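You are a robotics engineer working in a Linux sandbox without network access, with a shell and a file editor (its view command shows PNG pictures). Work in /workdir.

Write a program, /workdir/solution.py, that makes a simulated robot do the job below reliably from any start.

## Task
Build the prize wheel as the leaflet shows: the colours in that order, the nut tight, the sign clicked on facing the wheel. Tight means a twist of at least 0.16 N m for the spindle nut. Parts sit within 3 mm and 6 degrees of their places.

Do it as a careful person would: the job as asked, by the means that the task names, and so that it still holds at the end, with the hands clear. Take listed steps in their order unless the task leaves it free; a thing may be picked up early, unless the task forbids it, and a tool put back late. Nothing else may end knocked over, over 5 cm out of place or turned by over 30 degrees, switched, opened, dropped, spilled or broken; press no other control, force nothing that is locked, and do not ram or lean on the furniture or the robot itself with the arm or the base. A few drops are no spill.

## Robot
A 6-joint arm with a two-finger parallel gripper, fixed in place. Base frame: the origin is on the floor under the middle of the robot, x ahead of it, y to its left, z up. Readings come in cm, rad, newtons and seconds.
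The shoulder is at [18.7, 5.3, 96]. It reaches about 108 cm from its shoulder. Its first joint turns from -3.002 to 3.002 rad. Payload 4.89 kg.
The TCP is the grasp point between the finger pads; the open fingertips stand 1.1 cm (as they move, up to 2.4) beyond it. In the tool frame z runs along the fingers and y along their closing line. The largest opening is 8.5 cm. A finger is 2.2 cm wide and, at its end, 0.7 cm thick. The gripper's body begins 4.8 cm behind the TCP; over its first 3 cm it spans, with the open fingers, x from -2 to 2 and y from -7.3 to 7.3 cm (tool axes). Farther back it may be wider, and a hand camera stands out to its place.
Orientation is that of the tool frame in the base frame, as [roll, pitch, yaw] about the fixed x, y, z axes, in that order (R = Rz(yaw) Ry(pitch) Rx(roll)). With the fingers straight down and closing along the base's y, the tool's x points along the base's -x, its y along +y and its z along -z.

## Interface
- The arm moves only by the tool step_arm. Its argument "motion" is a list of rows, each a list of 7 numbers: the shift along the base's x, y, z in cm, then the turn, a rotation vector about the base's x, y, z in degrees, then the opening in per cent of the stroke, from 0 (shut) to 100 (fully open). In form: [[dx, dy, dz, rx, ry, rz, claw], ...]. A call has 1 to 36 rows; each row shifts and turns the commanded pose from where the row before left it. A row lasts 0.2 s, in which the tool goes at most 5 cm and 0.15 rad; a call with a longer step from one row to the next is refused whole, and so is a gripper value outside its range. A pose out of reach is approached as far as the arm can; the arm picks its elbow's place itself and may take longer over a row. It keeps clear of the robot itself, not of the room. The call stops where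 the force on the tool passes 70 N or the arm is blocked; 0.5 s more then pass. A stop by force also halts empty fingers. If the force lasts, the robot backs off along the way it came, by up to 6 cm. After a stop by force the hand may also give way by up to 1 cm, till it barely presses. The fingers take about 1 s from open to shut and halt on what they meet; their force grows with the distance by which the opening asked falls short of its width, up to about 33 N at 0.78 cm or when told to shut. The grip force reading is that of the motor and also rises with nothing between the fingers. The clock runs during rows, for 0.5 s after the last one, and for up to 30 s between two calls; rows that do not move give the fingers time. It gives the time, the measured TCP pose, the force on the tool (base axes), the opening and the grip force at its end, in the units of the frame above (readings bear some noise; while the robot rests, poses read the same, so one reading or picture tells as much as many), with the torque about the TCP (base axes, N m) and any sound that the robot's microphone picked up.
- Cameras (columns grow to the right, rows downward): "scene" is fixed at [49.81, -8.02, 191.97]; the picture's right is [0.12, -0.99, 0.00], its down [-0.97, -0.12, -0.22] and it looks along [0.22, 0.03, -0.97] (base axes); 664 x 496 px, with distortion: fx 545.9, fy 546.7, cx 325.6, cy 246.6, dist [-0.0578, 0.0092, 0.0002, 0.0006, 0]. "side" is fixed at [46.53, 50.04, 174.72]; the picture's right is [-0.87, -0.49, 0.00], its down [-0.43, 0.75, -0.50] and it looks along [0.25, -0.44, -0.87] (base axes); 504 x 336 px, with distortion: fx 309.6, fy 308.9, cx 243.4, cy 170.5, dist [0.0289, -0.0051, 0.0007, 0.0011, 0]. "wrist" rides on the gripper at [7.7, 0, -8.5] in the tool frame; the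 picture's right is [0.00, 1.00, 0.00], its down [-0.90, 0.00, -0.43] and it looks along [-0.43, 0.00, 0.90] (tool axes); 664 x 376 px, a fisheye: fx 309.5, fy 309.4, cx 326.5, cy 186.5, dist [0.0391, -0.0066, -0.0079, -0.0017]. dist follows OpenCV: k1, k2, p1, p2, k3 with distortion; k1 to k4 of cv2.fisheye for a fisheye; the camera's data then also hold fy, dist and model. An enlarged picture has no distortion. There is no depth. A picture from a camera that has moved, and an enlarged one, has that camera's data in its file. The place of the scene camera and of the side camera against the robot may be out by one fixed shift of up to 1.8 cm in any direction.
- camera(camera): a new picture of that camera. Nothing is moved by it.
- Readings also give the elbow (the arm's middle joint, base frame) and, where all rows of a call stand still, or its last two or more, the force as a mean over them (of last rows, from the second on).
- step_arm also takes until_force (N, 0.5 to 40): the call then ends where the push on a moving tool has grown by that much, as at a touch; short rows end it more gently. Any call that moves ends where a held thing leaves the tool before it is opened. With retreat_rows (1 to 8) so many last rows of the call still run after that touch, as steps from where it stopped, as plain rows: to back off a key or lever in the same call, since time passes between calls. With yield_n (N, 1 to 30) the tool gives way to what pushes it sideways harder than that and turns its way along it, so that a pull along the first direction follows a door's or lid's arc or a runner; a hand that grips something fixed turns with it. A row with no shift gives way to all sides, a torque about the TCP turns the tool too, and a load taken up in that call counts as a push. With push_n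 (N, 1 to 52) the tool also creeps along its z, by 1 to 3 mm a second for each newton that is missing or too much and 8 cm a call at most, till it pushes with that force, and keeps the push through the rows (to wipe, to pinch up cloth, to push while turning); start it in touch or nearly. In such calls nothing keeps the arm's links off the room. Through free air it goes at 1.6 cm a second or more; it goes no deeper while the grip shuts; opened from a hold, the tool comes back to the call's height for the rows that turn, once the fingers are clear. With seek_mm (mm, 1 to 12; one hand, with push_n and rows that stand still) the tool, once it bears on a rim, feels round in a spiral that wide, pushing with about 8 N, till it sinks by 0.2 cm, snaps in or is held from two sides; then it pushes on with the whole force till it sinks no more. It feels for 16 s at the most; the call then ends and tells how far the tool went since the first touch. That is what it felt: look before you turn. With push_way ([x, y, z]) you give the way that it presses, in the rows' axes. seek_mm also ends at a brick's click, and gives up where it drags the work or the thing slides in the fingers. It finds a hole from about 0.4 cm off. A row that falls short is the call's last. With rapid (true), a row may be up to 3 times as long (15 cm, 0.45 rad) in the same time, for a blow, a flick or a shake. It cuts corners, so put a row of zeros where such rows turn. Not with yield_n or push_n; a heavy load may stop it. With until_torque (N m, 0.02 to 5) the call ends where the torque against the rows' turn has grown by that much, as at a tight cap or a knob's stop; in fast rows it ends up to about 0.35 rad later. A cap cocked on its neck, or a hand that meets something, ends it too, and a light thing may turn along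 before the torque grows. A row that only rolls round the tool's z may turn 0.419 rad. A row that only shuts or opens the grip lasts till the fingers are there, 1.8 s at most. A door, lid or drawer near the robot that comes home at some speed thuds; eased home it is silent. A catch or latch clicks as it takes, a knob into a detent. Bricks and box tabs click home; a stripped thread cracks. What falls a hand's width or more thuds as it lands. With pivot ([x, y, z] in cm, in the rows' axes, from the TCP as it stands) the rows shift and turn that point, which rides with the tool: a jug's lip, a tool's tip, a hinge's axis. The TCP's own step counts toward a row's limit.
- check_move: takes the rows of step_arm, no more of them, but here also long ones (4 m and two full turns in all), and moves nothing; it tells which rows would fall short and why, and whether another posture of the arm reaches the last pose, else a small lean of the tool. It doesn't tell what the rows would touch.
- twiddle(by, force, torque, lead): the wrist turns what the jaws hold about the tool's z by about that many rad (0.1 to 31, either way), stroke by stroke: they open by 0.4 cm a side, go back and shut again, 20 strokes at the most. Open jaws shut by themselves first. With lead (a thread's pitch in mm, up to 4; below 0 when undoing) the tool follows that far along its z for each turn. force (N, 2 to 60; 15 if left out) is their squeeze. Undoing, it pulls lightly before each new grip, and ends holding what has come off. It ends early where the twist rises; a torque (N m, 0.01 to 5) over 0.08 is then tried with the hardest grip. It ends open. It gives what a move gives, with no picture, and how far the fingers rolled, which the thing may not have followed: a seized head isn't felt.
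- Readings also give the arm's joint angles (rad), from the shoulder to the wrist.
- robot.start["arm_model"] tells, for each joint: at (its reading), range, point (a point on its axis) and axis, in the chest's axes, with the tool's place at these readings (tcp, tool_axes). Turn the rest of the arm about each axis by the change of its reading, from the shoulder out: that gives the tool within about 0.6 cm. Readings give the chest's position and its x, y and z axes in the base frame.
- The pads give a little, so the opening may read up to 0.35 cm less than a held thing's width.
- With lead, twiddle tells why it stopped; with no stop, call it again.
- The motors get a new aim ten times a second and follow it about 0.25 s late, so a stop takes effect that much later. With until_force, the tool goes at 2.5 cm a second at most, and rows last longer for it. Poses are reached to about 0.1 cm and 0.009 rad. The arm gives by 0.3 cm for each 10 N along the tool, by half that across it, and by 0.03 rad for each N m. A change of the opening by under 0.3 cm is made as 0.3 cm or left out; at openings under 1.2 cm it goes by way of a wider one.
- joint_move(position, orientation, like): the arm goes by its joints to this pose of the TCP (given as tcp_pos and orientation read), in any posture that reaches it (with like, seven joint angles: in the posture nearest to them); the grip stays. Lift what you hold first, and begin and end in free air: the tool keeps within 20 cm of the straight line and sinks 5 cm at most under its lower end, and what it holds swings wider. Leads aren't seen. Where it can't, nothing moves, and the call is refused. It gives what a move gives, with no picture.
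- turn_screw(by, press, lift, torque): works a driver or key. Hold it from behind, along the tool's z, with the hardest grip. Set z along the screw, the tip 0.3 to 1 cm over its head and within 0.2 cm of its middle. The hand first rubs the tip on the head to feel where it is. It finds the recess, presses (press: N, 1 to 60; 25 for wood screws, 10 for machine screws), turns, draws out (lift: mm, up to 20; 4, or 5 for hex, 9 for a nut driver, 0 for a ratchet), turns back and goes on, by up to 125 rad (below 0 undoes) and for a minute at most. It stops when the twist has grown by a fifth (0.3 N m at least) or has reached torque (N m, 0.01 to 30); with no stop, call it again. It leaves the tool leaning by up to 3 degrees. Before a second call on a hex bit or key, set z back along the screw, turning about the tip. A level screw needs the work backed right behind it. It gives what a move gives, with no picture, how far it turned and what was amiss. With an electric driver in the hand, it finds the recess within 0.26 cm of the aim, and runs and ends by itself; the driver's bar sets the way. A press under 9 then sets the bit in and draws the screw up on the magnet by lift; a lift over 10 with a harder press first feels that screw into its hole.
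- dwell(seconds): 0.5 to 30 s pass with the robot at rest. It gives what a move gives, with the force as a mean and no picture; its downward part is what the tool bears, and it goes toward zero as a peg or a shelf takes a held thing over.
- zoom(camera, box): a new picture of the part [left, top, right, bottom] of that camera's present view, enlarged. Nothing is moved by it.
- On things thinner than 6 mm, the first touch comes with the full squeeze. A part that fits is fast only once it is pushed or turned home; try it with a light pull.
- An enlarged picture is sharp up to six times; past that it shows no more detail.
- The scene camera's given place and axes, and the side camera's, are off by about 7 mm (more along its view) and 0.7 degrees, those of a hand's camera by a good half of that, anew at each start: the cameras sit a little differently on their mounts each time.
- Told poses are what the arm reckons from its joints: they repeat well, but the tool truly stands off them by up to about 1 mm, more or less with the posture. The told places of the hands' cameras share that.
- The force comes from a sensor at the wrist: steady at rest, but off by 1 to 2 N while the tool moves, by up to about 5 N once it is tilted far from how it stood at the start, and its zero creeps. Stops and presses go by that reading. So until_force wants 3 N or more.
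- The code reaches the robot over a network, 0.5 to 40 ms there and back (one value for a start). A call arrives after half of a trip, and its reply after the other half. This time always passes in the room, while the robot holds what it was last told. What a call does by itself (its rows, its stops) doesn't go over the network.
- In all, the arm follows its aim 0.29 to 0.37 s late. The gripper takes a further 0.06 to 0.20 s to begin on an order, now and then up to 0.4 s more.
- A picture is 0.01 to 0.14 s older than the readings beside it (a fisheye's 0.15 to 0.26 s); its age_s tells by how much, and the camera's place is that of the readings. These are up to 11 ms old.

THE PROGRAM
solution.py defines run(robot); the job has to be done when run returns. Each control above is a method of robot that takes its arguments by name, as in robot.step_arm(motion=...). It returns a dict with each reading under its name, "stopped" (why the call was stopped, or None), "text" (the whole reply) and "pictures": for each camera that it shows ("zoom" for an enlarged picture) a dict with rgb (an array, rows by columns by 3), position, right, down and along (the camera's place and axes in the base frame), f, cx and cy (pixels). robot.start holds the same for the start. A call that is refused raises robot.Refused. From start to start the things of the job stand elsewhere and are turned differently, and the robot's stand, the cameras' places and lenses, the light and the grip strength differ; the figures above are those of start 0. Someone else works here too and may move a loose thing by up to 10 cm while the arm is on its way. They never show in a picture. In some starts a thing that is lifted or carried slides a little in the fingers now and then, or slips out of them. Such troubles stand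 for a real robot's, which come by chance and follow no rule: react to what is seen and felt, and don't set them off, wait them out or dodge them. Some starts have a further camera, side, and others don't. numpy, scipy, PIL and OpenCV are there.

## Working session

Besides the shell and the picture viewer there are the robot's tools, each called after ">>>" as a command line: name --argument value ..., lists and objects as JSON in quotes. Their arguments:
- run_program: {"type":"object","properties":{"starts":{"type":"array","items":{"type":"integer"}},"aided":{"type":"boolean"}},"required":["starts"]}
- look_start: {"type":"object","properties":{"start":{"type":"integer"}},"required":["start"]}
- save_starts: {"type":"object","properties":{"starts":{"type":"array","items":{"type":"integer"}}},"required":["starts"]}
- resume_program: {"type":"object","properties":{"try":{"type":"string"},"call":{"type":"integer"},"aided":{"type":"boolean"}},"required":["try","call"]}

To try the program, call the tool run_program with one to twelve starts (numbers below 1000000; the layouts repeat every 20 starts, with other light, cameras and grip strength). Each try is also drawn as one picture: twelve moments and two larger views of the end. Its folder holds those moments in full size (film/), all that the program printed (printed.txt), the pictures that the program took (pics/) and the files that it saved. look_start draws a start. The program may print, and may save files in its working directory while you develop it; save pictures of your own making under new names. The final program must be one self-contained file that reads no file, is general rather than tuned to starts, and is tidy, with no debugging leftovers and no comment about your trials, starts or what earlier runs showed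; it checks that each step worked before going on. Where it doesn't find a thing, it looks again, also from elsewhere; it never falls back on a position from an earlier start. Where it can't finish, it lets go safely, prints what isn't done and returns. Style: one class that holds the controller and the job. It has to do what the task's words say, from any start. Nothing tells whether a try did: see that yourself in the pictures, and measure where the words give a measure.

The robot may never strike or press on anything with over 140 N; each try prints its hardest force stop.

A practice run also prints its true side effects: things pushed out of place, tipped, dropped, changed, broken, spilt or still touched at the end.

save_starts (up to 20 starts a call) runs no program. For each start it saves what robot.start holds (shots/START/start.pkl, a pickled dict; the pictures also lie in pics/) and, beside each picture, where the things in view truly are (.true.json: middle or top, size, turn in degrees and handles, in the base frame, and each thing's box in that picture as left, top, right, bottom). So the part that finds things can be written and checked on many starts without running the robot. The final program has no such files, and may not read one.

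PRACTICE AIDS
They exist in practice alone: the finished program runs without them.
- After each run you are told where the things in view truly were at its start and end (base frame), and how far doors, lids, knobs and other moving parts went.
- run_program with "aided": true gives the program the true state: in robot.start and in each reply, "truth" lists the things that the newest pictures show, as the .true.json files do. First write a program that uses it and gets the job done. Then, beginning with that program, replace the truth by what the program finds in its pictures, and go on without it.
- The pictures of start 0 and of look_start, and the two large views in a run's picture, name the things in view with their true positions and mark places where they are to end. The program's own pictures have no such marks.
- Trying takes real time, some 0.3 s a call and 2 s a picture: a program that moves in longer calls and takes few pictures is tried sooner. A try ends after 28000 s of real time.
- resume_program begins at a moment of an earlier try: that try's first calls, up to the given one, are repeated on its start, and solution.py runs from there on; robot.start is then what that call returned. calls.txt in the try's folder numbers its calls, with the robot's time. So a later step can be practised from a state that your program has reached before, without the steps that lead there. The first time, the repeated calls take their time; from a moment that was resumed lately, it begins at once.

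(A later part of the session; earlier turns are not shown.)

```bash
cd /workdir && cat src/50_find.py src/70_job.py
```

```text
    # ------------------------------------------------------------ finding things

    def riders(self, name):
        """The parts that have been put on this one, directly or not."""
        direct = [part for part, (carrier, _) in self.seats.items() if carrier == name]
        return direct + [part for rider in direct for part in self.riders(rider)]

    def model(self, name):
        """A part's shape together with what rides on it; of the wheel, which may spin, the rim alone."""
        own, pieces = shape_of(name), []
        for rider in self.riders(name):
            piece = placed(shape_of(rider), inverse(self.where(name)) @ self.where(rider))
            if rider == 'wheel':
                piece['edges'] = placed(RIM, inverse(self.where(name)) @ self.where(rider))['edges']
            elif rider in WEDGES and name != 'wheel':
                piece['edges'] = piece['edges'][:0]
            pieces.append(piece)
        return dict(own, **{key: joined(own, *pieces)[key] for key in ('edges', 'solids')})

    def occluders(self, name):
        """The solids that may hide a part from a camera."""
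        load = placed_solids(shape_of(self.held)['solids'], self.where(self.held)) if self.held else []
        return self.solids([name, *self.riders(name), *BOARDS]) + (load if name != self.held else [])

    def floor_under(self, point, without):
        """The height of whatever broad thing lies under the point: table, board, foot or wheel."""
        heights = self.table + np.arange(0, 5, 0.1)
        broad = [solid for solid in self.solids(['leaflet', *without]) if solid[2] > 8]
        solid = distances(np.c_[np.tile(point[:2], (len(heights), 1)), heights - 0.05], broad, 1) < 0
        return heights[solid].max(initial=self.table)

    def put(self, name, pose):
        """Records where a thing is."""
        if name == self.held:
            self.grasp = inverse(pose) @ self.tool()
        elif name in self.seats:
            carrier = self.seats[name][0]
            self.seats[name] = carrier, inverse(self.where(carrier)) @ pose
        else:
            self.poses[name] = pose

    def scored(self, name, fitted, views, others):
        """A fitted pose with a score for its edges, its colour and how much of it is in view."""
        pose, support, _ = fitted
        shape = self.model(name)
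        shown = max(len(seen_edges(shape, pose, view, others)[0])
                    / (len(seen_edges(shape, pose, view, whole=True)[0]) + 1) for view in views)
        riders = placed_solids(shape['solids'][len(shape_of(name)['solids']):], pose)
        colour = max(colour_match(name, pose, view, [*others, *riders]) for view in views)
        score = (support.min() + support.mean()) / 2 * min(1.0, 0.3 + shown) * colour
        if name in WEDGES and 'tool' in views[0]:
            covers = others + placed_solids(shape['solids'][:1], pose)
            score *= min(1.0, 0.55 + fit(PEG, pose, views, [0.01] * 4, 0.03, covers)[1].max())
        if name in ON_SPINDLE and 60 < tilt(pose) < 120:
            # On its side a round part shows little but straight edges, as many other things do.
            score **= 2
        middle = apply(pose, [shape['middle']])
        buried = shape['radius'] < 8 and (middle[0, 2] < self.table + 0.2 or distances(middle, others, 1)[0] < -0.7)
        return score * (0.5 if buried else 1.0), pose

    def candidates(self, name, view, spots, half, count=6):
        """Scored poses, best first, at which the view may show the thing at rest near one of the spots."""
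        shape, others, eye = self.model(name), self.occluders(name), view['camera'][:3, 3]
        own = self.poses if name in BOARDS else [name, *self.riders(name)]
        large, found, result = shape['radius'] > 8, [], []
        freedom, blur = ((1.5, 0.01, 0.1, 10), 0.5) if large else ((1.5, 0.03, 12, 10), 0.25)
        for spot in spots:
            found += search(name, shape, view, np.r_[spot[:2], self.floor_under(spot, own)], half)
        for rest in shape['rests']:
            enough, alike = len(result) + count, [entry for entry in found if abs(tilt(entry[1]) - tilt(rest)) < 1]
            for _, pose in distinct(alike, shape, 3 * count):
                floor = self.floor_under(apply(pose, shape['middle']), own)
                pose = lowered(shape, pose, eye, floor)
                covered = not large and hidden(apply(pose, [shape['middle']]) + 0.2 * Z, eye, others)[0]
                if len(result) < enough and not covered:
                    score, pose = self.scored(name, fit(shape, pose, [view], freedom, blur, others), [view], others)
                    usual = (1.0 if tilt(pose) < 45 else 0.9) * (1.0 if floor < self.table + 1.1 else 0.8)
                    result.append((score * usual, pose))
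        return distinct(result, shape, count)

    def settle(self, name, pose, views):
        """The score and the pose of a part's best fit near a pose, tried from several tilts and end for end."""
        shape, others = self.model(name), self.occluders(name)
        steps = [np.zeros(6)] + [np.r_[0, 0, 0, lean, 0] for lean in circle(0.25, 6) if shape['radius'] < 8]
        if 45 < tilt(pose) < 135:
            steps += [np.r_[along * pose[:3, 2], np.pi * Z] for along in (0, 0.4)]
        elif name == 'cover':
            steps.append(np.r_[0, 0, 0, np.pi * pose[:3, 0]])
        starts = [nudged(pose, step, apply(pose, shape['middle'])) for step in steps]
        freedom = (1, 1 if len(views) > 1 else 0.08, 15, 15)
        if name == 'foot':
            freedom, starts = (1, 0.002, 0.02, 15), [pose @ turned(Z, spin) for spin in PLAY[name][1]]
        best = max((fit(shape, start, views, freedom, 0.3, others) for start in starts), key=lambda f: f[1].sum())
        return self.scored(name, fit(shape, best[0], views, freedom, 0.06, others), views, others)

    def recognise(self, name, view, spot, half):
        """Looks for a resting thing in a wrist picture; records its pose and tells whether it is there."""
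        score, pose = self.settle(name, self.where(name), [view]) if name in self.poses else (0, None)
        for _, start in self.candidates(name, view, [spot[:2]], half, 4)[:2] if score < 0.85 else ():
            score, pose = max((score, pose), self.settle(name, start, [view]), key=lambda entry: entry[0])
        if score > shape_of(name).get('sure', 0.5):
            self.put(name, pose)
            return True
        return False

    def hunt(self, name, views, spot, half):
        """Looks for a part in any attitude and at any height in two pictures; otherwise like recognise()."""
        shape, others, free = shape_of(name), self.occluders(name), (1, 1, 20, 20)
        rests, eye = attitudes(shape), views[0]['camera'][:3, 3]
        starts = [pose for rest in rests for _, pose in
                  distinct(search(name, dict(shape, rests=[rest]), views[0], spot, half), shape, 200 // len(rests))]
        found = [self.scored(name, fit(shape, pose, views[:1], free, 0.4), views[:1], []) for pose in starts]
        starts = [lowered(shape, pose, eye, self.table + height)
                  for _, pose in distinct(found, shape, 16) for height in np.arange(0, 7.5, 0.9)]
        found = [self.scored(name, fit(shape, pose, views, free, 0.3, others), views, others) for pose in starts]
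        score, pose = max(found, key=lambda entry: entry[0], default=(0, None))
        if score > 0.45:
            self.put(name, pose)
        return score > 0.45

    def places_to_look(self, name):
        """Where the thing was last, round there, where a new overview shows it, and then everywhere.

        Each is a spot, a range, and whether to reckon with a part that has fallen.
        """
        if name in self.poses:
            last = self.middle(name)
            if not self.unsure:
                yield last, 2.5, False
            yield from ((last, 12, fallen) for fallen in (True, False, True, True))
        found = self.candidates(name, self.overview(), TILES, 12, 10)
        spots = [apply(pose, shape_of(name)['middle']) for _, pose in found]
        yield from ((spot, 3, False) for spot in spots[:5])
        yield from ((spot, 6, True) for spot in spots[:3])
        yield from ((np.r_[tile, self.table], 13, False) for tile in TILES)

    def sightings(self, name):
        """Wrist pictures from above in which the thing has been recognised."""
        radius, before = shape_of(name)['radius'], dict(self.poses)
        for spot, half, fallen in self.places_to_look(name):
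            distance = np.clip(2.1 * (radius + half), 22, 42)
            if fallen and name != 'foot':
                spot, sides = np.r_[spot[:2], self.table + 2], next(self.sides)
                if all(self.viewpoint(spot, distance, *side) is not None for side in sides):
                    views = [self.look_at(spot, radius + half, distance, *side) for side in sides]
                    if self.hunt(name, views, spot, half):
                        yield self.look_at(self.middle(name), radius + 2.5, max(22, 2.3 * radius))
            elif not fallen and self.viewpoint(spot, distance) is not None:
                view = self.look_at(spot, radius + half + 0.5, distance)
                if self.recognise(name, view, spot, half):
                    yield view
            self.poses = dict(before)
        raise LookupError(f'the {name} is not to be found')

    def locate(self, name):
        """Finds a loose thing and measures it from two sides; returns the two pictures."""
        shape, expected = shape_of(name), [self.where(name)] if name in self.poses else []
        for first in self.sightings(name):
            views = [first, self.look_at(self.middle(name), shape['radius'] + 2, max(19, 2.3 * shape['radius']), 18)]
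            starts = [self.where(name)] + [pose for pose in expected if mismatch(shape, pose, self.where(name))[0] < 2]
            score, pose = max((self.settle(name, start, views) for start in starts), key=lambda entry: entry[0])
            if score > shape.get('sure', 0.55):
                self.put(name, pose)
                self.unsure = False
                return views

    def refit(self, name, views, freedom, blur=0.15):
        """Corrects a thing's pose by the views; tells whether they show it there."""
        pose, support, _ = fit(self.model(name), self.where(name), views, freedom, blur, self.occluders(name))
        if support[-1] > 0.33:
            self.put(name, pose)
            return True
        return False

    def note_best(self, name, view, spots, half=12):
        """Records the likeliest pose of a thing in an overview; tells whether one is known."""
        found = self.candidates(name, view, spots, half, 10)
        if found and found[0][0] > 0.4:
            self.poses[name] = found[0][1]
        return name in self.poses

    def calibrate_wrist(self):
        """Finds the wrist camera's error, its white and the table's height from views all round the wheel."""
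        next(self.sightings('wheel'))
        wheel = SHAPES['wheel']
        views = [self.look_at(self.middle('wheel'), 11.5, 27, *side) for side in CALIBRATION_VIEWS]
        error, self.poses['wheel'] = hand_eye(wheel, self.where('wheel'), views)
        self.lens_error['wrist'] = self.lens_error['wrist'] @ error
        spots = apply(self.where('wheel'), wheel['spots'])
        whites = [colour_at(dict(view, camera=view['camera'] @ error), spots) for view in views]
        self.white['wrist'] = np.median(whites, 0)
        views = self.locate('foot')
        foot = fit(SHAPES['foot'], self.where('foot'), views, (1, 1, 0.02, 10), 0.3)[0]
        by_wheel = self.where('wheel')[2, 3] - 0.9
        self.table = by_wheel if abs(by_wheel - foot[2, 3]) < 0.4 else foot[2, 3]
        self.poses['foot'] = shifted(turned(Z, heading(foot[:3, 0])), np.r_[foot[:2, 3], self.table])

    def calibrate_scene(self):
        """Takes an overview and sets its camera right by the wheel and the foot."""
        view = self.overview()
        both = joined(*(placed(SHAPES[name], self.where(name)) for name in ('wheel', 'foot')))
        seen = self.candidates('wheel', view, [self.middle('wheel')], 6)[0][1]
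        start = frame((seen[:3, 3] - self.where('wheel')[:3, 3]))
        error, support, _ = fit(both, start, [view], (2, 2, 0.7, 0.7), 0.5)
        if support[0] < 0.6:
            raise RuntimeError('the scene camera could not be calibrated')
        self.lens_error['scene'] = inverse(error) @ self.lens_error['scene']
        return dict(view, camera=inverse(error) @ view['camera'])

    def read_leaflet(self, overview):
        """Reads the colours from the front, where the whole leaflet shows and its panels can't be mixed up."""
        shape = SHAPES['leaflet']
        for (_, guess), pitch in zip(self.candidates('leaflet', overview, LEAFLET_TILES, 6.5), (40, 28, 50)):
            self.put('leaflet', guess)
            whole = self.look_at(self.middle('leaflet'), 30, 44, pitch)
            fits = [fit(shape, guess @ frame(aside * X), [whole], (2, 0.7, 1, 3), 0.6)
                    for aside in np.arange(-12, 13, 1.5)]
            pose = max(fits, key=lambda result: result[1][0])[0]
            close = self.snapshot(apply(pose, COLOUR_DISC), 6)
            pose = fit(shape, pose, [whole, close], (1, 0.7, 1, 3), 0.2)[0]
            colours, doubt = sector_colours(close, pose, colour_at(whole, apply(pose, shape['spots'])))
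            if doubt < 3.2:
                self.put('leaflet', pose)
                return colours
        raise RuntimeError('the leaflet could not be read')

    def survey(self):
        """Calibrates both cameras, reads the leaflet and notes where everything lies."""
        self.poses, view = {}, self.overview()
        if not self.note_best('wheel', view, TILES):
            raise RuntimeError('the wheel is not to be found')
        view['white'] = self.white['scene'] = colour_at(view, apply(self.where('wheel'), SHAPES['wheel']['spots']))
        if not self.note_best('foot', view, TILES):
            raise RuntimeError('the foot is not to be found')
        self.order = self.read_leaflet(view)
        self.calibrate_wrist()
        view = self.calibrate_scene()
        self.note_best('leaflet', view, [self.middle('leaflet')], 6.5)
        self.poses['leaflet'] = fit(SHAPES['leaflet'], self.where('leaflet'), [view], (1, 0.1, 1, 3), 0.15)[0]
        boards = [pose for _, pose in self.candidates(BOARDS[0], view, TILES, 12)]
        for name in BOARDS:
            self.poses[name] = boards[0]
            boards = [pose for pose in boards if np.linalg.norm(pose[:3, 3] - boards[0][:3, 3]) > 23]
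        boards = sorted(map(self.where, BOARDS), key=lambda pose: np.linalg.norm(pose[:3, 3] - self.middle('wheel')))
        self.poses.update(zip(BOARDS, boards))
        self.fixtures = placed_solids(RACK, boards[0])
        for name in (*WEDGES, 'sign', 'arrow', 'collar', 'cover', 'nut'):
            self.note_best(name, view, TILES)
        self.note_best('post', view, [apply(boards[0], POST_HOLDER)], 2)
        return True
    # ------------------------------------------------------------ the job

    def name_the_sides(self, name, views):
        """Settles which way round a part counts where its shape alone doesn't tell."""
        pose = self.where(name)
        flipped = nudged(pose, np.r_[0, 0, 0, np.pi * pose[:3, 1]], self.middle(name))
        if name in ('collar', 'arrow') and tilt(pose) > 90:
            self.put(name, flipped)
        elif name == 'cover' and abs(tilt(pose) - 90) > 45:
            as_is, overturned = (fit(COVER_FACES, side, views, [0.02] * 4, 0.04)[1].min() for side in (pose, flipped))
            self.put(name, flipped if overturned > as_is else pose)
        elif name == 'wheel' and self.nearest_seat(name)[1] > 1:
            self.put(name, pose @ turned(Z, -45 * round(heading(pose[:3, 1]) / 45)))
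        elif name == 'sign' and tilt(pose) < 45:
            yaw = wrapped(heading(pose[:3, 1]) - heading(self.middle(name) - self.shoulder), 180)
            view = self.look_at(self.middle(name), 5.5, 20, 26, yaw)
            sees_front = apply(inverse(pose), view['camera'][:3, 3])[1] < 0
            if (lettering(view, pose) > 0.04) != sees_front:
                self.put(name, pose @ turned(Z, 180))

    def nearest_seat(self, name):
        """The seat that a part is nearest to, and its distance aside, its height over it and its turn."""
        own, middle = inverse(self.where(SEATS[kind(name)][0])) @ self.where(name), shape_of(name)['middle']
        seat = min(self.seats_for(name), key=lambda seat: np.linalg.norm(turn_between(own, seat)))
        if name in ON_SPINDLE:
            seat = frame(seat[:3, 3]) @ turned(Z, heading(own[:3, 0]))
        off = apply(own, middle) - apply(seat, middle)
        return seat, np.hypot(*off[:2]), off[2], np.degrees(np.linalg.norm(turn_between(own, seat)))

    def try_seat(self, name, views):
        """Near its seat a part's edges can be mixed up with its neighbours', so the seat itself is tried too."""
        carrier, shape = SEATS[kind(name)][0], shape_of(name)
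        seat, aside, above, turn = self.nearest_seat(name)
        if carrier == 'foot' and 0.2 < aside < 0.7 and abs(above) < 0.25 and turn < 5:
            # A part that is down on the spindle shows where the foot is; the post shows how it is turned.
            own = apply(inverse(self.where('foot')), self.middle(name)) * [1, 1, 0]
            self.put('foot', self.where('foot') @ (turned(Z, heading(own) - 90) if name == 'post' else frame(own)))
        if aside < 1 and turn < 15:
            starts, others = (self.where(carrier) @ seat, self.where(name)), self.occluders(name)
            seated, found = (fit(shape, start, views, (0.05, 0.02, 0.7, 1.5), 0.06, others) for start in starts)
            if seated[1].mean() > found[1].mean() - 0.06:
                self.put(name, seated[0])

    def step(self, name):
        """Looks at a part and takes it one step nearer to its place; tells whether it was there already."""
        carrier, _, entry, _ = SEATS[kind(name)]
        views = self.locate(name)
        if carrier != 'foot' and np.linalg.norm(self.middle(name) - self.middle(carrier)) < 8:
            self.track(carrier, views)
        self.name_the_sides(name, views)
        self.try_seat(name, views)
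        seat, aside, above, turn = self.nearest_seat(name)
        if np.hypot(aside, above) < 0.27 and turn < 5 and (name in self.fastened or name not in ('nut', 'sign')):
            self.seats[name] = carrier, seat
            return True
        if name not in WEDGES and aside < 0.4 and above < entry - 0.3 and turn < 8:
            grip = self.best_grip(name, self.where(name), [(0, self.where(name))], True)[1]
            if grip is None:
                raise RuntimeError(f'there is no way to grip the {name}')
            self.grab(name, grip, views)
            self.push_home(name, seat)
        else:
            if 'wheel' in self.seats and np.linalg.norm(self.middle(name) - self.middle('wheel')) < 15:
                self.track('wheel', [self.look_at(self.middle('wheel'), 12, 27)])
            grip, goal, final = self.plan(name)
            self.grab(name, grip, views)
            self.lift()
            if not final:
                self.set_down(goal)
                return False
            self.insert(name, inverse(self.where(carrier)) @ goal)
        if name == 'nut':
            self.tighten()
        self.release()
        return False

    def true_up(self):
        """Turns the wheel by a peg till the first colour is at the pointer; tells whether it was there already."""
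        views = [self.look_at(self.middle('wheel'), 12, 27)]
        if not self.track('wheel', views):
            self.locate('foot')
            return False
        off, axle = heading(self.seats['wheel'][1][:3, 0]), self.where('wheel')[:3, 3]
        if abs(off) < 3:
            return True
        for name in sorted(self.order, key=lambda name: -np.linalg.norm(self.middle(name) - self.middle('post'))):
            grip = self.best_grip(name, self.where(name), [(0, self.where(name))], True)[1]
            if grip:
                self.grab(name, grip, views)
                self.held, start = None, self.aim
                turns = np.radians(np.linspace(0, np.clip(-off, -25, 25), 6))
                self.move([nudged(start, np.r_[0, 0, 0, turn * Z], axle) for turn in turns], pace=0.4, until_force=8)
                self.put('wheel', self.aim @ inverse(start) @ self.where('wheel'))
                self.release()
                break
        return False

    def recover(self):
        """Frees the hand after a setback."""
        self.unsure = True
        self.failed_grasps += [] if self.grasp is None else [self.grasp]
        try:
            if self.held:
                self.set_aside()
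            else:
                self.move([shifted(self.aim, 3 * Z)], pace=1)
        except Exception as trouble:
            print(f'Setback: {trouble}.')
            if self.held:
                self.press(self.aim[2, 3] - self.table, 4, 0.5)
                self.release()

    def persist(self, action, tries):
        """Repeats an action till it reports success; a whole search in vain counts as five tries."""
        self.grasp, self.failed_grasps = None, []
        while tries > 0:
            try:
                if action():
                    return True
            except Exception as trouble:
                print(f'Setback: {trouble}.')
                self.recover()
                tries -= 4 * isinstance(trouble, LookupError)
            tries -= 1
        return False

    def build(self):
        """Does the job and returns what isn't done."""
        if not self.persist(self.survey, 3):
            return 'the parts and the leaflet could not be made out, so nothing is built'
        parts = ['collar', 'wheel', *self.order, 'cover', 'nut', 'post', 'arrow', 'sign']
        for done, name in enumerate(parts):
            if not self.persist(lambda: self.step(name), 14):
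                return 'not fitted: ' + ', '.join(parts[done:])
        if not self.persist(self.true_up, 10):
            return f'the wheel is not turned with {self.order[0]} at the pointer'
        return None


def run(robot):
    builder = PrizeWheelBuilder(robot)
    missing = builder.build()
    builder.persist(builder.stand_clear, 2)
    print(f'Not done: {missing}.' if missing else 'The prize wheel is built.')
```

```bash
cd /workdir && cat src/60_handle.py; sed -n 112,219p src/20_models.py
```

```text
    # ------------------------------------------------------------ choosing a grip

    def grip_cost(self, pose, grip, solids, margin):
        """What speaks against having the fingers round a part that has this pose; infinite if they can't be."""
        tool, width = pose @ grip[1], grip[2]
        opened = min(width + margin, STROKE)
        if tool[2, 2] > -0.4 or min(self.clearance(tool, gap, solids) for gap in (width, opened)) < 0.08:
            return np.inf
        way_in = min(self.clearance(shifted(tool, away), opened, solids) for away in (-4 * tool[:3, 2], 5 * Z))
        if way_in < 0.3:
            return np.inf
        room = self.clearance(shifted(tool, 0.55 * Z), min(opened + 0.3, STROKE), solids)
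        return (4 * max(0.7 - room, 0) + 0.4 * max(2 - way_in, 0) + angle(-tool[:3, 2], Z) / 40
                + 0.05 * self.posture(tool)[0][5] ** 2)

    def best_grip(self, name, pose, goals, firm):
        """The cheapest grip that takes a part from a pose to one of the priced goals, as (cost, grip, goal)."""
        solids, best = self.solids([name]), (np.inf, None, None)
        ups = np.reshape([goal[2, :3] for _, goal in goals], (-1, 3))
        for grip in sorted(GRIPS[kind(name)], key=lambda grip: grip[0]):
            cost = grip[0] * (1 if firm else 0.3)
            if cost >= best[0] or (firm and grip[0] >= MAKESHIFT):
                break
            usable = (ups @ grip[1][:3, 2] < -0.4) & (np.abs(ups @ grip[1][:3, 1]) < 0.6)
            cost += self.grip_cost(pose, grip, solids, 1.4) if usable.any() else np.inf
            cost += 0.6 * sum(np.linalg.norm(turn_between(grip[1], grasp)) < 0.35 for grasp in self.failed_grasps)
            for price, goal in itertools.compress(goals, usable):
                if cost + price < best[0]:
                    total = cost + price + self.grip_cost(goal, grip, solids, 0.9)
                    best = (total, grip, goal) if total < best[0] else best
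        return best

    def free_spots(self, name):
        """The best clear place for a part on each board."""
        radius, others, spots = shape_of(name)['radius'], self.solids([name, *BOARDS]), []
        half = np.maximum(SHAPES['board']['hull'].max(0)[:2] - radius - 1.5, 0)
        grid = [(x, y, 0.9) for x in np.linspace(-half[0], half[0], 11) for y in np.linspace(-half[1], half[1], 9)]
        for board in BOARDS:
            points = apply(self.where(board), grid)
            room = np.min([distances(points + up * Z, others, 24) for up in (0.5, 3)], 0) - radius
            stretch = np.linalg.norm((points - self.shoulder)[:, :2], axis=1)
            best = np.argmax(np.minimum(room, 10) - 20 * (room < 0.3) - np.abs(stretch - 46) / 5)
            spots += [points[best]] if room[best] > 0.3 else []
        return spots

    def stopovers(self, name, rests, goals, firm):
        """Priced poses on a board from which a new grip takes the part on to one of the goals, or it topples."""
        shape = shape_of(name)
        poses = [resting(shape, rest, spot, yaw)
                 for spot in self.free_spots(name) for rest in rests for yaw in range(0, 360, 30)]
        if 45 < tilt(rests[0]) < 80:
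            return [(0, pose) for pose in poses]
        priced = sorted(((self.best_grip(name, pose, goals, firm)[0], pose) for pose in poses), key=lambda e: e[0])
        spins = range(0, 360, shape['period'] or 30) if abs(rests[0][2, 2]) < 0.9 else [0]
        return [(price, pose @ turned(Z, spin)) for price, pose in priced if price < np.inf for spin in spins]

    def plan(self, name):
        """A grip, the pose to take the part to, and whether that is its seat or a stop on the way."""
        pose, carrier = self.where(name), self.where(SEATS[kind(name)][0])
        goals = [(0, carrier @ seat) for seat in self.seats_for(name)]
        _, grip, goal = self.best_grip(name, pose, goals, True)
        if grip:
            return grip, goal, True
        for stage, rests in enumerate([[UPRIGHT], *STAGES[kind(name)]]):
            goals = self.stopovers(name, rests, goals, stage == 0)
            _, grip, goal = self.best_grip(name, pose, goals, False)
            if grip:
                return grip, goal, False
        raise LookupError(f'there is no way to grip the {name}')

    def nearest_rest(self, name):
        """The part's present axes, tipped the least way that lets it lie on a level top."""
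        pose = self.where(name)
        leans = [tilt(rest) for rest in shape_of(name)['rests'][:2]]
        lean = np.radians(min(leans, key=lambda lean: abs(lean - tilt(pose))))
        pose = aligned(pose, np.sin(lean) * unit(pose[:3, 2] * [1, 1, 0]) + np.cos(lean) * Z, pose[:3, 3])
        return shifted(pose, -pose[:3, 3])

    # ------------------------------------------------------------ picking and placing

    def grab(self, name, grip, views):
        """Closes the fingers on a part, after a last look at it."""
        _, grasp, width = grip
        self.grasp, opened = grasp, min(width + 1.4, STROKE)
        self.set_gap(opened)
        tool = self.where(name) @ grasp
        self.travel(shifted(tool, -4 * tool[:3, 2]))
        last_look = self.snapshot(self.middle(name), shape_of(name)['radius'] + 1)
        if not self.refit(name, [*views, last_look], (0.3, 0.3, 5, 5)):
            raise RuntimeError(f'the {name} has been moved')
        tool = self.where(name) @ grasp
        if self.move([shifted(tool, -3 * tool[:3, 2]), tool], pace=0.5, until_force=6):
            self.move([shifted(self.aim, 0.15 * Z)])
        met = np.linalg.norm(self.aim[:3, 3] - tool[:3, 3]) > 0.45
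        if not met:
            self.set_gap(0)
        if met or not -0.45 < self.gap() - width < 0.25:
            self.set_gap(opened)
            self.move([shifted(self.aim, -4 * tool[:3, 2])], pace=1.5)
            raise RuntimeError(f'the fingers did not get round the {name}')
        self.held, self.grasp, self.width = name, inverse(self.where(name)) @ self.tool(), width

    def lift(self):
        """Draws the held part out from under the wheel, if need be, and raises it clear of what it sat on or in."""
        name, solids, points = self.held, self.solids(), apply(self.aim, self.load_balls()[:, :3])
        out = np.zeros(3)
        if 'wheel' in self.seats:
            own = apply(inverse(self.where('wheel')), points)
            overhang = RIM['radius'] + 0.3 - np.hypot(*own[own[:, 2] < 0, :2].T).min(initial=99)
            if overhang > 0:
                out = overhang * unit((self.middle(name) - self.middle('wheel')) * [1, 1, 0]) + 0.1 * Z
        rise = next((rise for rise in np.arange(2.5, 10, 0.5) if points[:, 2].min() + rise > self.table + 3.3
                     and distances(points + out + rise * Z, solids, 2).min() > 1), 10)
        if self.move([shifted(self.aim, out), shifted(self.aim, out + rise * Z)], pace=0.5, until_force=12):
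            self.release()
            raise RuntimeError(f'the {name} is caught on something')

    def measure_load(self):
        """Measures how the held part sits in the fingers. Its depth in them is changed on good evidence only."""
        name = self.held
        shape, pose = shape_of(name), self.where(name)
        view = self.snapshot(self.middle(name), min(shape['radius'] + 1.2, 6.5))
        kept, support, _ = fit(shape, pose, [view], (0.15, 0.02, 0.7, 4), 0.15)
        starts = [nudged(pose, np.r_[0, 0, -drop, np.radians(swing) * self.tool()[:3, 1]], self.tool()[:3, 3])
                  for drop in (0, 0.6, 1.2) for swing in (0, -4, 4, -12, 12)]
        slid, better, _ = max((fit(shape, start, [view], (0.3, 0.4, 8, 8), 0.2) for start in starts),
                              key=lambda result: result[1][0])
        if max(support[0], better[0]) < 0.5 or abs(self.gap() - self.width) > 0.5:
            raise RuntimeError(f'the {name} does not sit in the fingers as it should')
        self.put(name, slid if better[0] > support[0] + 0.1 else kept)

    def release(self):
        """Lets go of the held part and lifts the fingers off it."""
        if self.held:
            self.poses[self.held], self.held = self.where(self.held), None
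        self.set_gap(self.width + 1.0)
        closing = self.aim[:3, 1]
        self.move([shifted(self.aim, 4.5 * unit(Z - closing[2] * closing))], pace=1.5, rest=3)

    def set_down(self, goal):
        """Stands or lays the held part at a pose on a board and lets go."""
        self.travel(shifted(goal @ self.grasp, 2.5 * Z))
        self.measure_load()
        self.move([shifted(goal @ self.grasp, 1.0 * Z)], pace=1)
        self.press(1.6, 3, 0.2)
        self.release()

    def set_aside(self):
        """Puts the held part down at a free place, or else where it was taken from."""
        name, rest = self.held, self.nearest_rest(self.held)
        goals = [resting(shape_of(name), rest, spot, yaw)
                 for spot in self.free_spots(name) for yaw in range(0, 360, 30)]
        solids = self.solids()
        goal = max([self.poses[name], *goals], key=lambda goal: min(
            self.clearance(shifted(goal @ self.grasp, Z), self.width + 1, solids), 1.0)
            - angle(-(goal @ self.grasp)[:3, 2], Z) / 90 - 0.5 * (goal is self.poses[name]))
        tool = goal @ self.grasp
        high = shifted(tool, max(self.aim[2, 3] - tool[2, 3], 3) * Z)
        if self.route(high):
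            self.travel(high, rest=0)
        self.travel(shifted(tool, 3 * Z))
        self.press(4, 3)
        self.release()

    # ------------------------------------------------------------ fitting a part

    def seats_for(self, name):
        """The poses, in its carrier's frame, that a part may have in the finished wheel."""
        carrier, place, _, _ = SEATS[kind(name)]
        if name in WEDGES:
            yaws = [-45 * self.order.index(name)]
        elif carrier == 'post':
            yaws = [90 * round(heading((inverse(self.where('post')) @ self.where('foot'))[:3, 0]) / 90)]
        elif name == 'wheel':
            yaws = [0]
        else:
            yaws = range(0, 360, shape_of(name)['period'] or 15)
        return [frame(place) @ turned(Z, yaw) for yaw in yaws]

    def track(self, name, views):
        """Measures a carrier anew: the foot on the table, the wheel in its spin or the post in its socket."""
        pose, shape, others = self.where(name), self.model(name), self.occluders(name)
        if name != 'foot':
            pose = self.where('foot') @ frame(SEATS[name][1]) @ turned(Z, heading(self.seats[name][1][:3, 0]))
        freedom, spins = PLAY[name]
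        fits = [fit(shape, pose @ turned(Z, spin), views, freedom, 0.2, others)
                for spin in spins if self.held not in ON_SPINDLE]
        if name == 'foot':
            # The foot's turn matters for the post alone and shows only at the socket: a new one has to fit better.
            unturned, support, information = fit(shape, pose, views, (*freedom[:3], 0.01), 0.2, others)
            fits.append((unturned, support + 0.025, information))
        pose, support, _ = max(fits, key=lambda result: result[1].sum())
        if support.min() < shape.get('sure', 0.5):
            return False
        if name == 'wheel':
            pose = max((pose @ turned(Z, 45 * k) for k in range(8)), key=lambda spun: sum(
                colour_match(wedge, spun @ self.seats[wedge][1], views[0]) for wedge in self.riders(name))
                - 0.5 * np.linalg.norm(turn_between(pose, spun)) ** 0.2)
        self.put(name, pose)
        return True

    def sight(self, name, seat):
        """Holds the part over its place, but out of the camera's way, and measures both."""
        carrier, _, entry, _ = SEATS[kind(name)]
        goal = self.where(carrier) @ seat
        aside = {'wheel': 13, 'wedge': 0, 'arrow': 6}.get(kind(name), 2.5)
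        for share, turn in itertools.product((1, 0.8), (0, 30, -30, 60, -60, 90, -90, 135, -135, 180)):
            tool = goal @ turned(Z, turn) @ self.grasp
            tool = shifted(tool, (max(entry, 2.0) + 1.8) * Z - share * aside * unit(tool[:3, 0] * [1, 1, 0]))
            if self.clearance(tool, self.gap(), self.solids(), load=self.load_balls()) > 1 and self.route(tool):
                break
        self.travel(tool)
        self.measure_load()
        spot, radius = (self.middle('post'), 6) if carrier == 'post' else (self.where(carrier)[:3, 3] + 2 * Z, 12)
        if not self.track(carrier, [self.snapshot(spot, radius)]):
            self.move([shifted(self.aim, 5 * Z)], pace=1.5)
            self.set_aside()
            self.locate('foot')
            raise RuntimeError(f'the {carrier} was not where it had been')

    def shortfall(self, name, seat):
        """How far the held part is above the height to which a push can take it."""
        goal = self.where(SEATS[kind(name)][0]) @ seat
        return self.where(name)[2, 3] - goal[2, 3] - (THREAD if name == 'nut' else 0)

    def press(self, depth, force, pace=0.3):
        """Moves down by up to 'depth', till the push has grown to the force."""
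        return self.move([shifted(self.aim, -depth * Z)], pace=pace, rest=1, until_force=force)

    def push_home(self, name, seat):
        """Pushes the held part down into its seat, feeling for the hole where it bears on a rim."""
        push, slack = SEATS[kind(name)][3], {'sign': 0.4, 'wedge': 0.0}.get(kind(name), 0.15)
        self.press(self.shortfall(name, seat) + 0.4, 5)
        for feeling in (False, True, False, True, True) if push else ():
            if self.shortfall(name, seat) < slack:
                break
            if feeling:
                self.move([], rest=3, push_n=push, seek_mm=3, push_way=[0, 0, -1])
            else:
                self.press(self.shortfall(name, seat) + 0.7, push, 0.2)
        if self.shortfall(name, seat) > slack + 0.12:
            return False
        for force in CLICK_PUSHES if name == 'sign' else ():
            if name not in self.fastened:
                self.press(2.8, force, 0.15)
        self.put(name, self.where(SEATS[kind(name)][0]) @ seat @ frame(THREAD * (name == 'nut') * Z))
        return True

    def insert(self, name, seat):
        """Takes the held part to its seat."""
        carrier, _, entry, _ = SEATS[kind(name)]
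        for aside, out in DITHERS:
            self.sight(name, seat)
            tool = self.where(carrier) @ seat @ frame((aside, out + POCKET_PLAY * (name in WEDGES), 0)) @ self.grasp
            if name == 'nut' and angle(-tool[:3, 2], Z) > 5:
                break
            self.travel(shifted(tool, (entry + 1.0) * Z))
            if self.push_home(name, seat):
                return
            if self.shortfall(name, seat) < entry - 0.5 and carrier != 'wheel':
                return
            self.lift()
        raise RuntimeError(f'the {name} does not go into its place')

    def tighten(self):
        """Screws the held nut down till the twist asked for is reached twice running."""
        self.poses['nut'], self.held, stops = self.where('nut'), None, 0
        for _ in range(8):
            reply = self.note(self.robot.twiddle(by=15, force=15, torque=NUT_TWIST, lead=PITCH_MM))
            stops = stops + 1 if 'twist' in (reply['stopped'] or '') else 0
            if stops == 2:
                self.fastened.add('nut')
                break
        self.aim = self.tool()
        self.poses['nut'] = self.aim @ inverse(self.grasp)

def hand_balls(gap):
    """The hand as balls (x, y, z, radius) in the tool frame."""
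    tip, half = fingertip(gap), gap / 2
    balls = [(x, side * (half + 0.35), tip - back, 0.35) for back in np.arange(0.35, 3.7, 0.55)
             for x in (-0.75, -0.25, 0.25, 0.75) for side in (-1, 1)]
    for side in (-1, 1):
        balls += [(x, side * (half + out), tip - back, radius) for x in (-0.45, 0.45)
                  for out, back, radius in ((0.6, 1.9, 0.55), (0.8, 2.7, 0.7), (1.1, 3.6, 0.9), (1.4, 4.7, 1.2))]
        balls += [(0, side * (half + 1.5), tip - 6.0, 1.7), (0, side * (half / 2 + 3.0), -6.4, 2.1),
                  (0, side * 4.8, -8.6, 2.4), (0, side * 2.0, -6.9, 2.2)]
    balls += [(x, side * (half + out), tip, 0) for x in (-1.1, 1.1) for out in (0, 0.7) for side in (-1, 1)]
    balls += [(0, 0, -9.5, 4.0), (0, 0, -14.0, 4.6), (0, 0, -19.0, 4.8)]
    return np.array(balls)


CAMERA_BALLS = np.array([(x, y, z, 2.0) for x, z in ((8.5, -9.6), (5.5, -11.0)) for y in (-2.6, 0, 2.6)])


def grips(point, width, depth, turns, swings=(0, 12, 24, 36, 48, 56), rises=(0, 0.25), price=0.0, hold=UPRIGHT):
    """Ways to hold a part, as (price, tool pose in the part's frame, opening).

    The fingers come down the z of 'hold', close along its y across the point and reach 'depth' below it.
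    They are turned about that z, and swung about the closing line through their lower corner.
    """
    result = []
    for turn, swing, rise in itertools.product(turns, {*swings, *(-np.array(swings))}, rises):
        corner = np.copysign(FINGER_WIDTH / 2, swing) * X
        place = corner * np.cos(np.radians(swing)) ** 2 + (rise - depth) * Z
        pose = (frame(point) @ hold @ turned(Z, turn) @ frame(place) @ turned(Y, swing)
                @ frame(fingertip(width) * Z - corner) @ FINGERS_DOWN)
        result.append((price + abs(swing) / 25 + 2 * rise, pose, width))
    return result


def spares(shape, grip):
    """Whether the opened fingers keep off the part."""
    balls = hand_balls(grip[2] + 1)
    return (distances(apply(grip[1], balls[:, :3]), shape['solids'], 9) - balls[:, 3]).min() > 0.25


def fallen_grips(height, width, depth, turns, lean, **options):
    """Makeshift grips across the axis of a part that lies with this lean."""
    return [grip for turn in turns for grip in grips((0, 0, height), width, depth, (90, 270), price=MAKESHIFT,
                                                     hold=turned(Z, turn) @ turned(X, lean), **options)]


def flat_grips(point, thickness, turn):
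    """Makeshift grips on the two faces of a flat part, from the edge that the turn leads to."""
    return grips(point, thickness, 0.6, (0, 180), (0, 20, 40), (0, 0.7), MAKESHIFT + 3, turned(Z, turn) @ turned(X, 90))


# A grip with this price or more will do for carrying a part, but not for fitting it.
MAKESHIFT = 2.0
GRIPS = {
    'collar': (grips((0, 0, 0.8), 3.2, 0.5, range(0, 360, 15), rises=(0, 0.25, 0.55))
               + fallen_grips(0.8, 3.2, 0.8, range(0, 360, 30), 90, swings=(0, 20, 40))),
    'wheel': grips((0, 0, 2.2), 3.2, 0.8, range(0, 360, 15), swings=(0, 12, 24)),
    'wedge': ([grip for turn in range(-180, 180, 15)
               for grip in grips((0, 7.81, 1.9), 1.19, 0.8, [90 + turn], price=abs(turn) / 200)]
              + flat_grips((1.85, 6.8, 0.4), 0.79, 67.5) + flat_grips((-1.85, 6.8, 0.4), 0.79, -67.5)
              + grips((0, 8.74, 0.4), 6.8, 1.0, (90, 270), rises=(0,), price=MAKESHIFT + 3, hold=turned(X, -90))),
    'cover': (grips((0, 0, 1.0), 5.0, 0.6, range(0, 360, 15))
              + fallen_grips(1.0, 5.0, 0.8, range(0, 360, 30), 90, swings=(0, 20, 40))
              + fallen_grips(1.0, 5.0, 0.6, range(0, 180, 30), 180)),
    'nut': (grips((0, 0, 0.95), 2.71, 0.55, range(15, 360, 30), swings=(0,), rises=(0, 0.15))
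            + grips((0, 0, 0.95), 2.71, 0.7, range(15, 360, 30), swings=(12, 24, 36, 48, 56), price=MAKESHIFT)
            + fallen_grips(0.95, 2.71, 0.7, range(15, 360, 30), 90, swings=(0, 20, 40))
            + fallen_grips(0.95, 2.71, 0.35, range(15, 180, 30), 180)),
    'post': (grips((0, 0, 4.8), 1.56, 1.0, range(0, 360, 90), swings=(0, 12, 24, 36), rises=(0,))
             + [grip for height in (3.5, 4.8, 1.4)
                for grip in fallen_grips(height, 1.56, 0.55, range(0, 360, 90), 90, rises=(0, 0.25, 0.8))]),
    'arrow': (grips((0, 0, 0.6), 2.42, 0.35, (90, 270))
              + flat_grips((0, 0, 0.6), 1.17, 90) + flat_grips((0, 0, 0.6), 1.17, -90)),
    'sign': (grips((0, 0, 4.6), 0.56, 1.0, (0, 180), swings=(0, 12, 24), rises=(0,))
             + [grip for side in (-1, 1) for height, width, depth, price in
                ((3.2, 6.95, 0.7, 0), (2.5, 6.95, 0.7, 1), (0.6, 2.42, 0.5, 0), (0.2, 2.42, 0, 1))
                for grip in grips((0, 0, height), width, depth, (90, 270), range(0, 61, 10), price=MAKESHIFT + price,
                                  hold=turned(X, 90 * side)) if spares(SHAPES['sign'], grip)]
             + [grip for side in (-1, 1) for grip in grips((0, 0.47 * side, 2.98), 6.1, 0.35, (0, 180), rises=(0,),
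                                                           price=MAKESHIFT + 4, hold=turned(X, 103 * side))]),
}

# The turns in which a part is put down between two grips, each stage one step farther from upright.
# A flat part is leaned on its edge so that it falls the right way up.
STAGES = {
    'collar': [[turned(X, 90)]], 'wheel': [], 'post': [[turned(X, 90)]], 'sign': [[turned(X, 103)]],
    'cover': [[turned(X, 90)], [turned(X, 180)]], 'nut': [[turned(X, 90) @ turned(Z, 15)], [turned(X, 180)]],
    'wedge': [[turned(X, 65), *(turned(Y, 60 * side) @ turned(Z, 22.5 * side) for side in (-1, 1))],
              [turned(Y, 90 * side) @ turned(Z, 22.5 * side) for side in (-1, 1)]],
    'arrow': [[turned(Y, 55 * side) for side in (-1, 1)]],
}

# For each part: what carries it, its place there, how far it slides in, and the push (N) that takes it home.
SEATS = {
    'collar': ('foot', (0, 0, 1.2), 6.6, 10), 'wheel': ('foot', (0, 0, 2.8), 5.0, 10),
    'wedge': ('wheel', (0, 0, 0.6), 0.6, 0), 'cover': ('foot', (0, 0, 4.4), 3.4, 10),
    'nut': ('foot', (0, 0, 6.6), 1.2, 8), 'post': ('foot', (0, 12.34, 1.2), 2.0, 12),
    'arrow': ('post', (0, 0, 6.0), 2.6, 10), 'sign': ('post', (0, 0, 7.2), 1.4, 10),
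}
# For each carrier: its freedom in a fit, and the turns from which fits start.
PLAY = {'foot': ((0.3, 0.002, 0.02, 3), range(-8, 9, 2)), 'wheel': ((0.2, 0.02, 0.5, 6), np.arange(-22.5, 22.5, 4.5)),
        'post': ((0.05, 0.003, 0.03, 0.5), [0])}
ON_SPINDLE = ('collar', 'wheel', 'cover', 'nut')
THREAD, PITCH_MM, NUT_TWIST = 0.75, 1.25, 0.3
POCKET_PLAY = 0.03
DITHERS = ((0, 0), (0, -0.1), (0, 0.1), (0.1, 0), (-0.1, 0))
CLICK_PUSHES = (27, 38)
```

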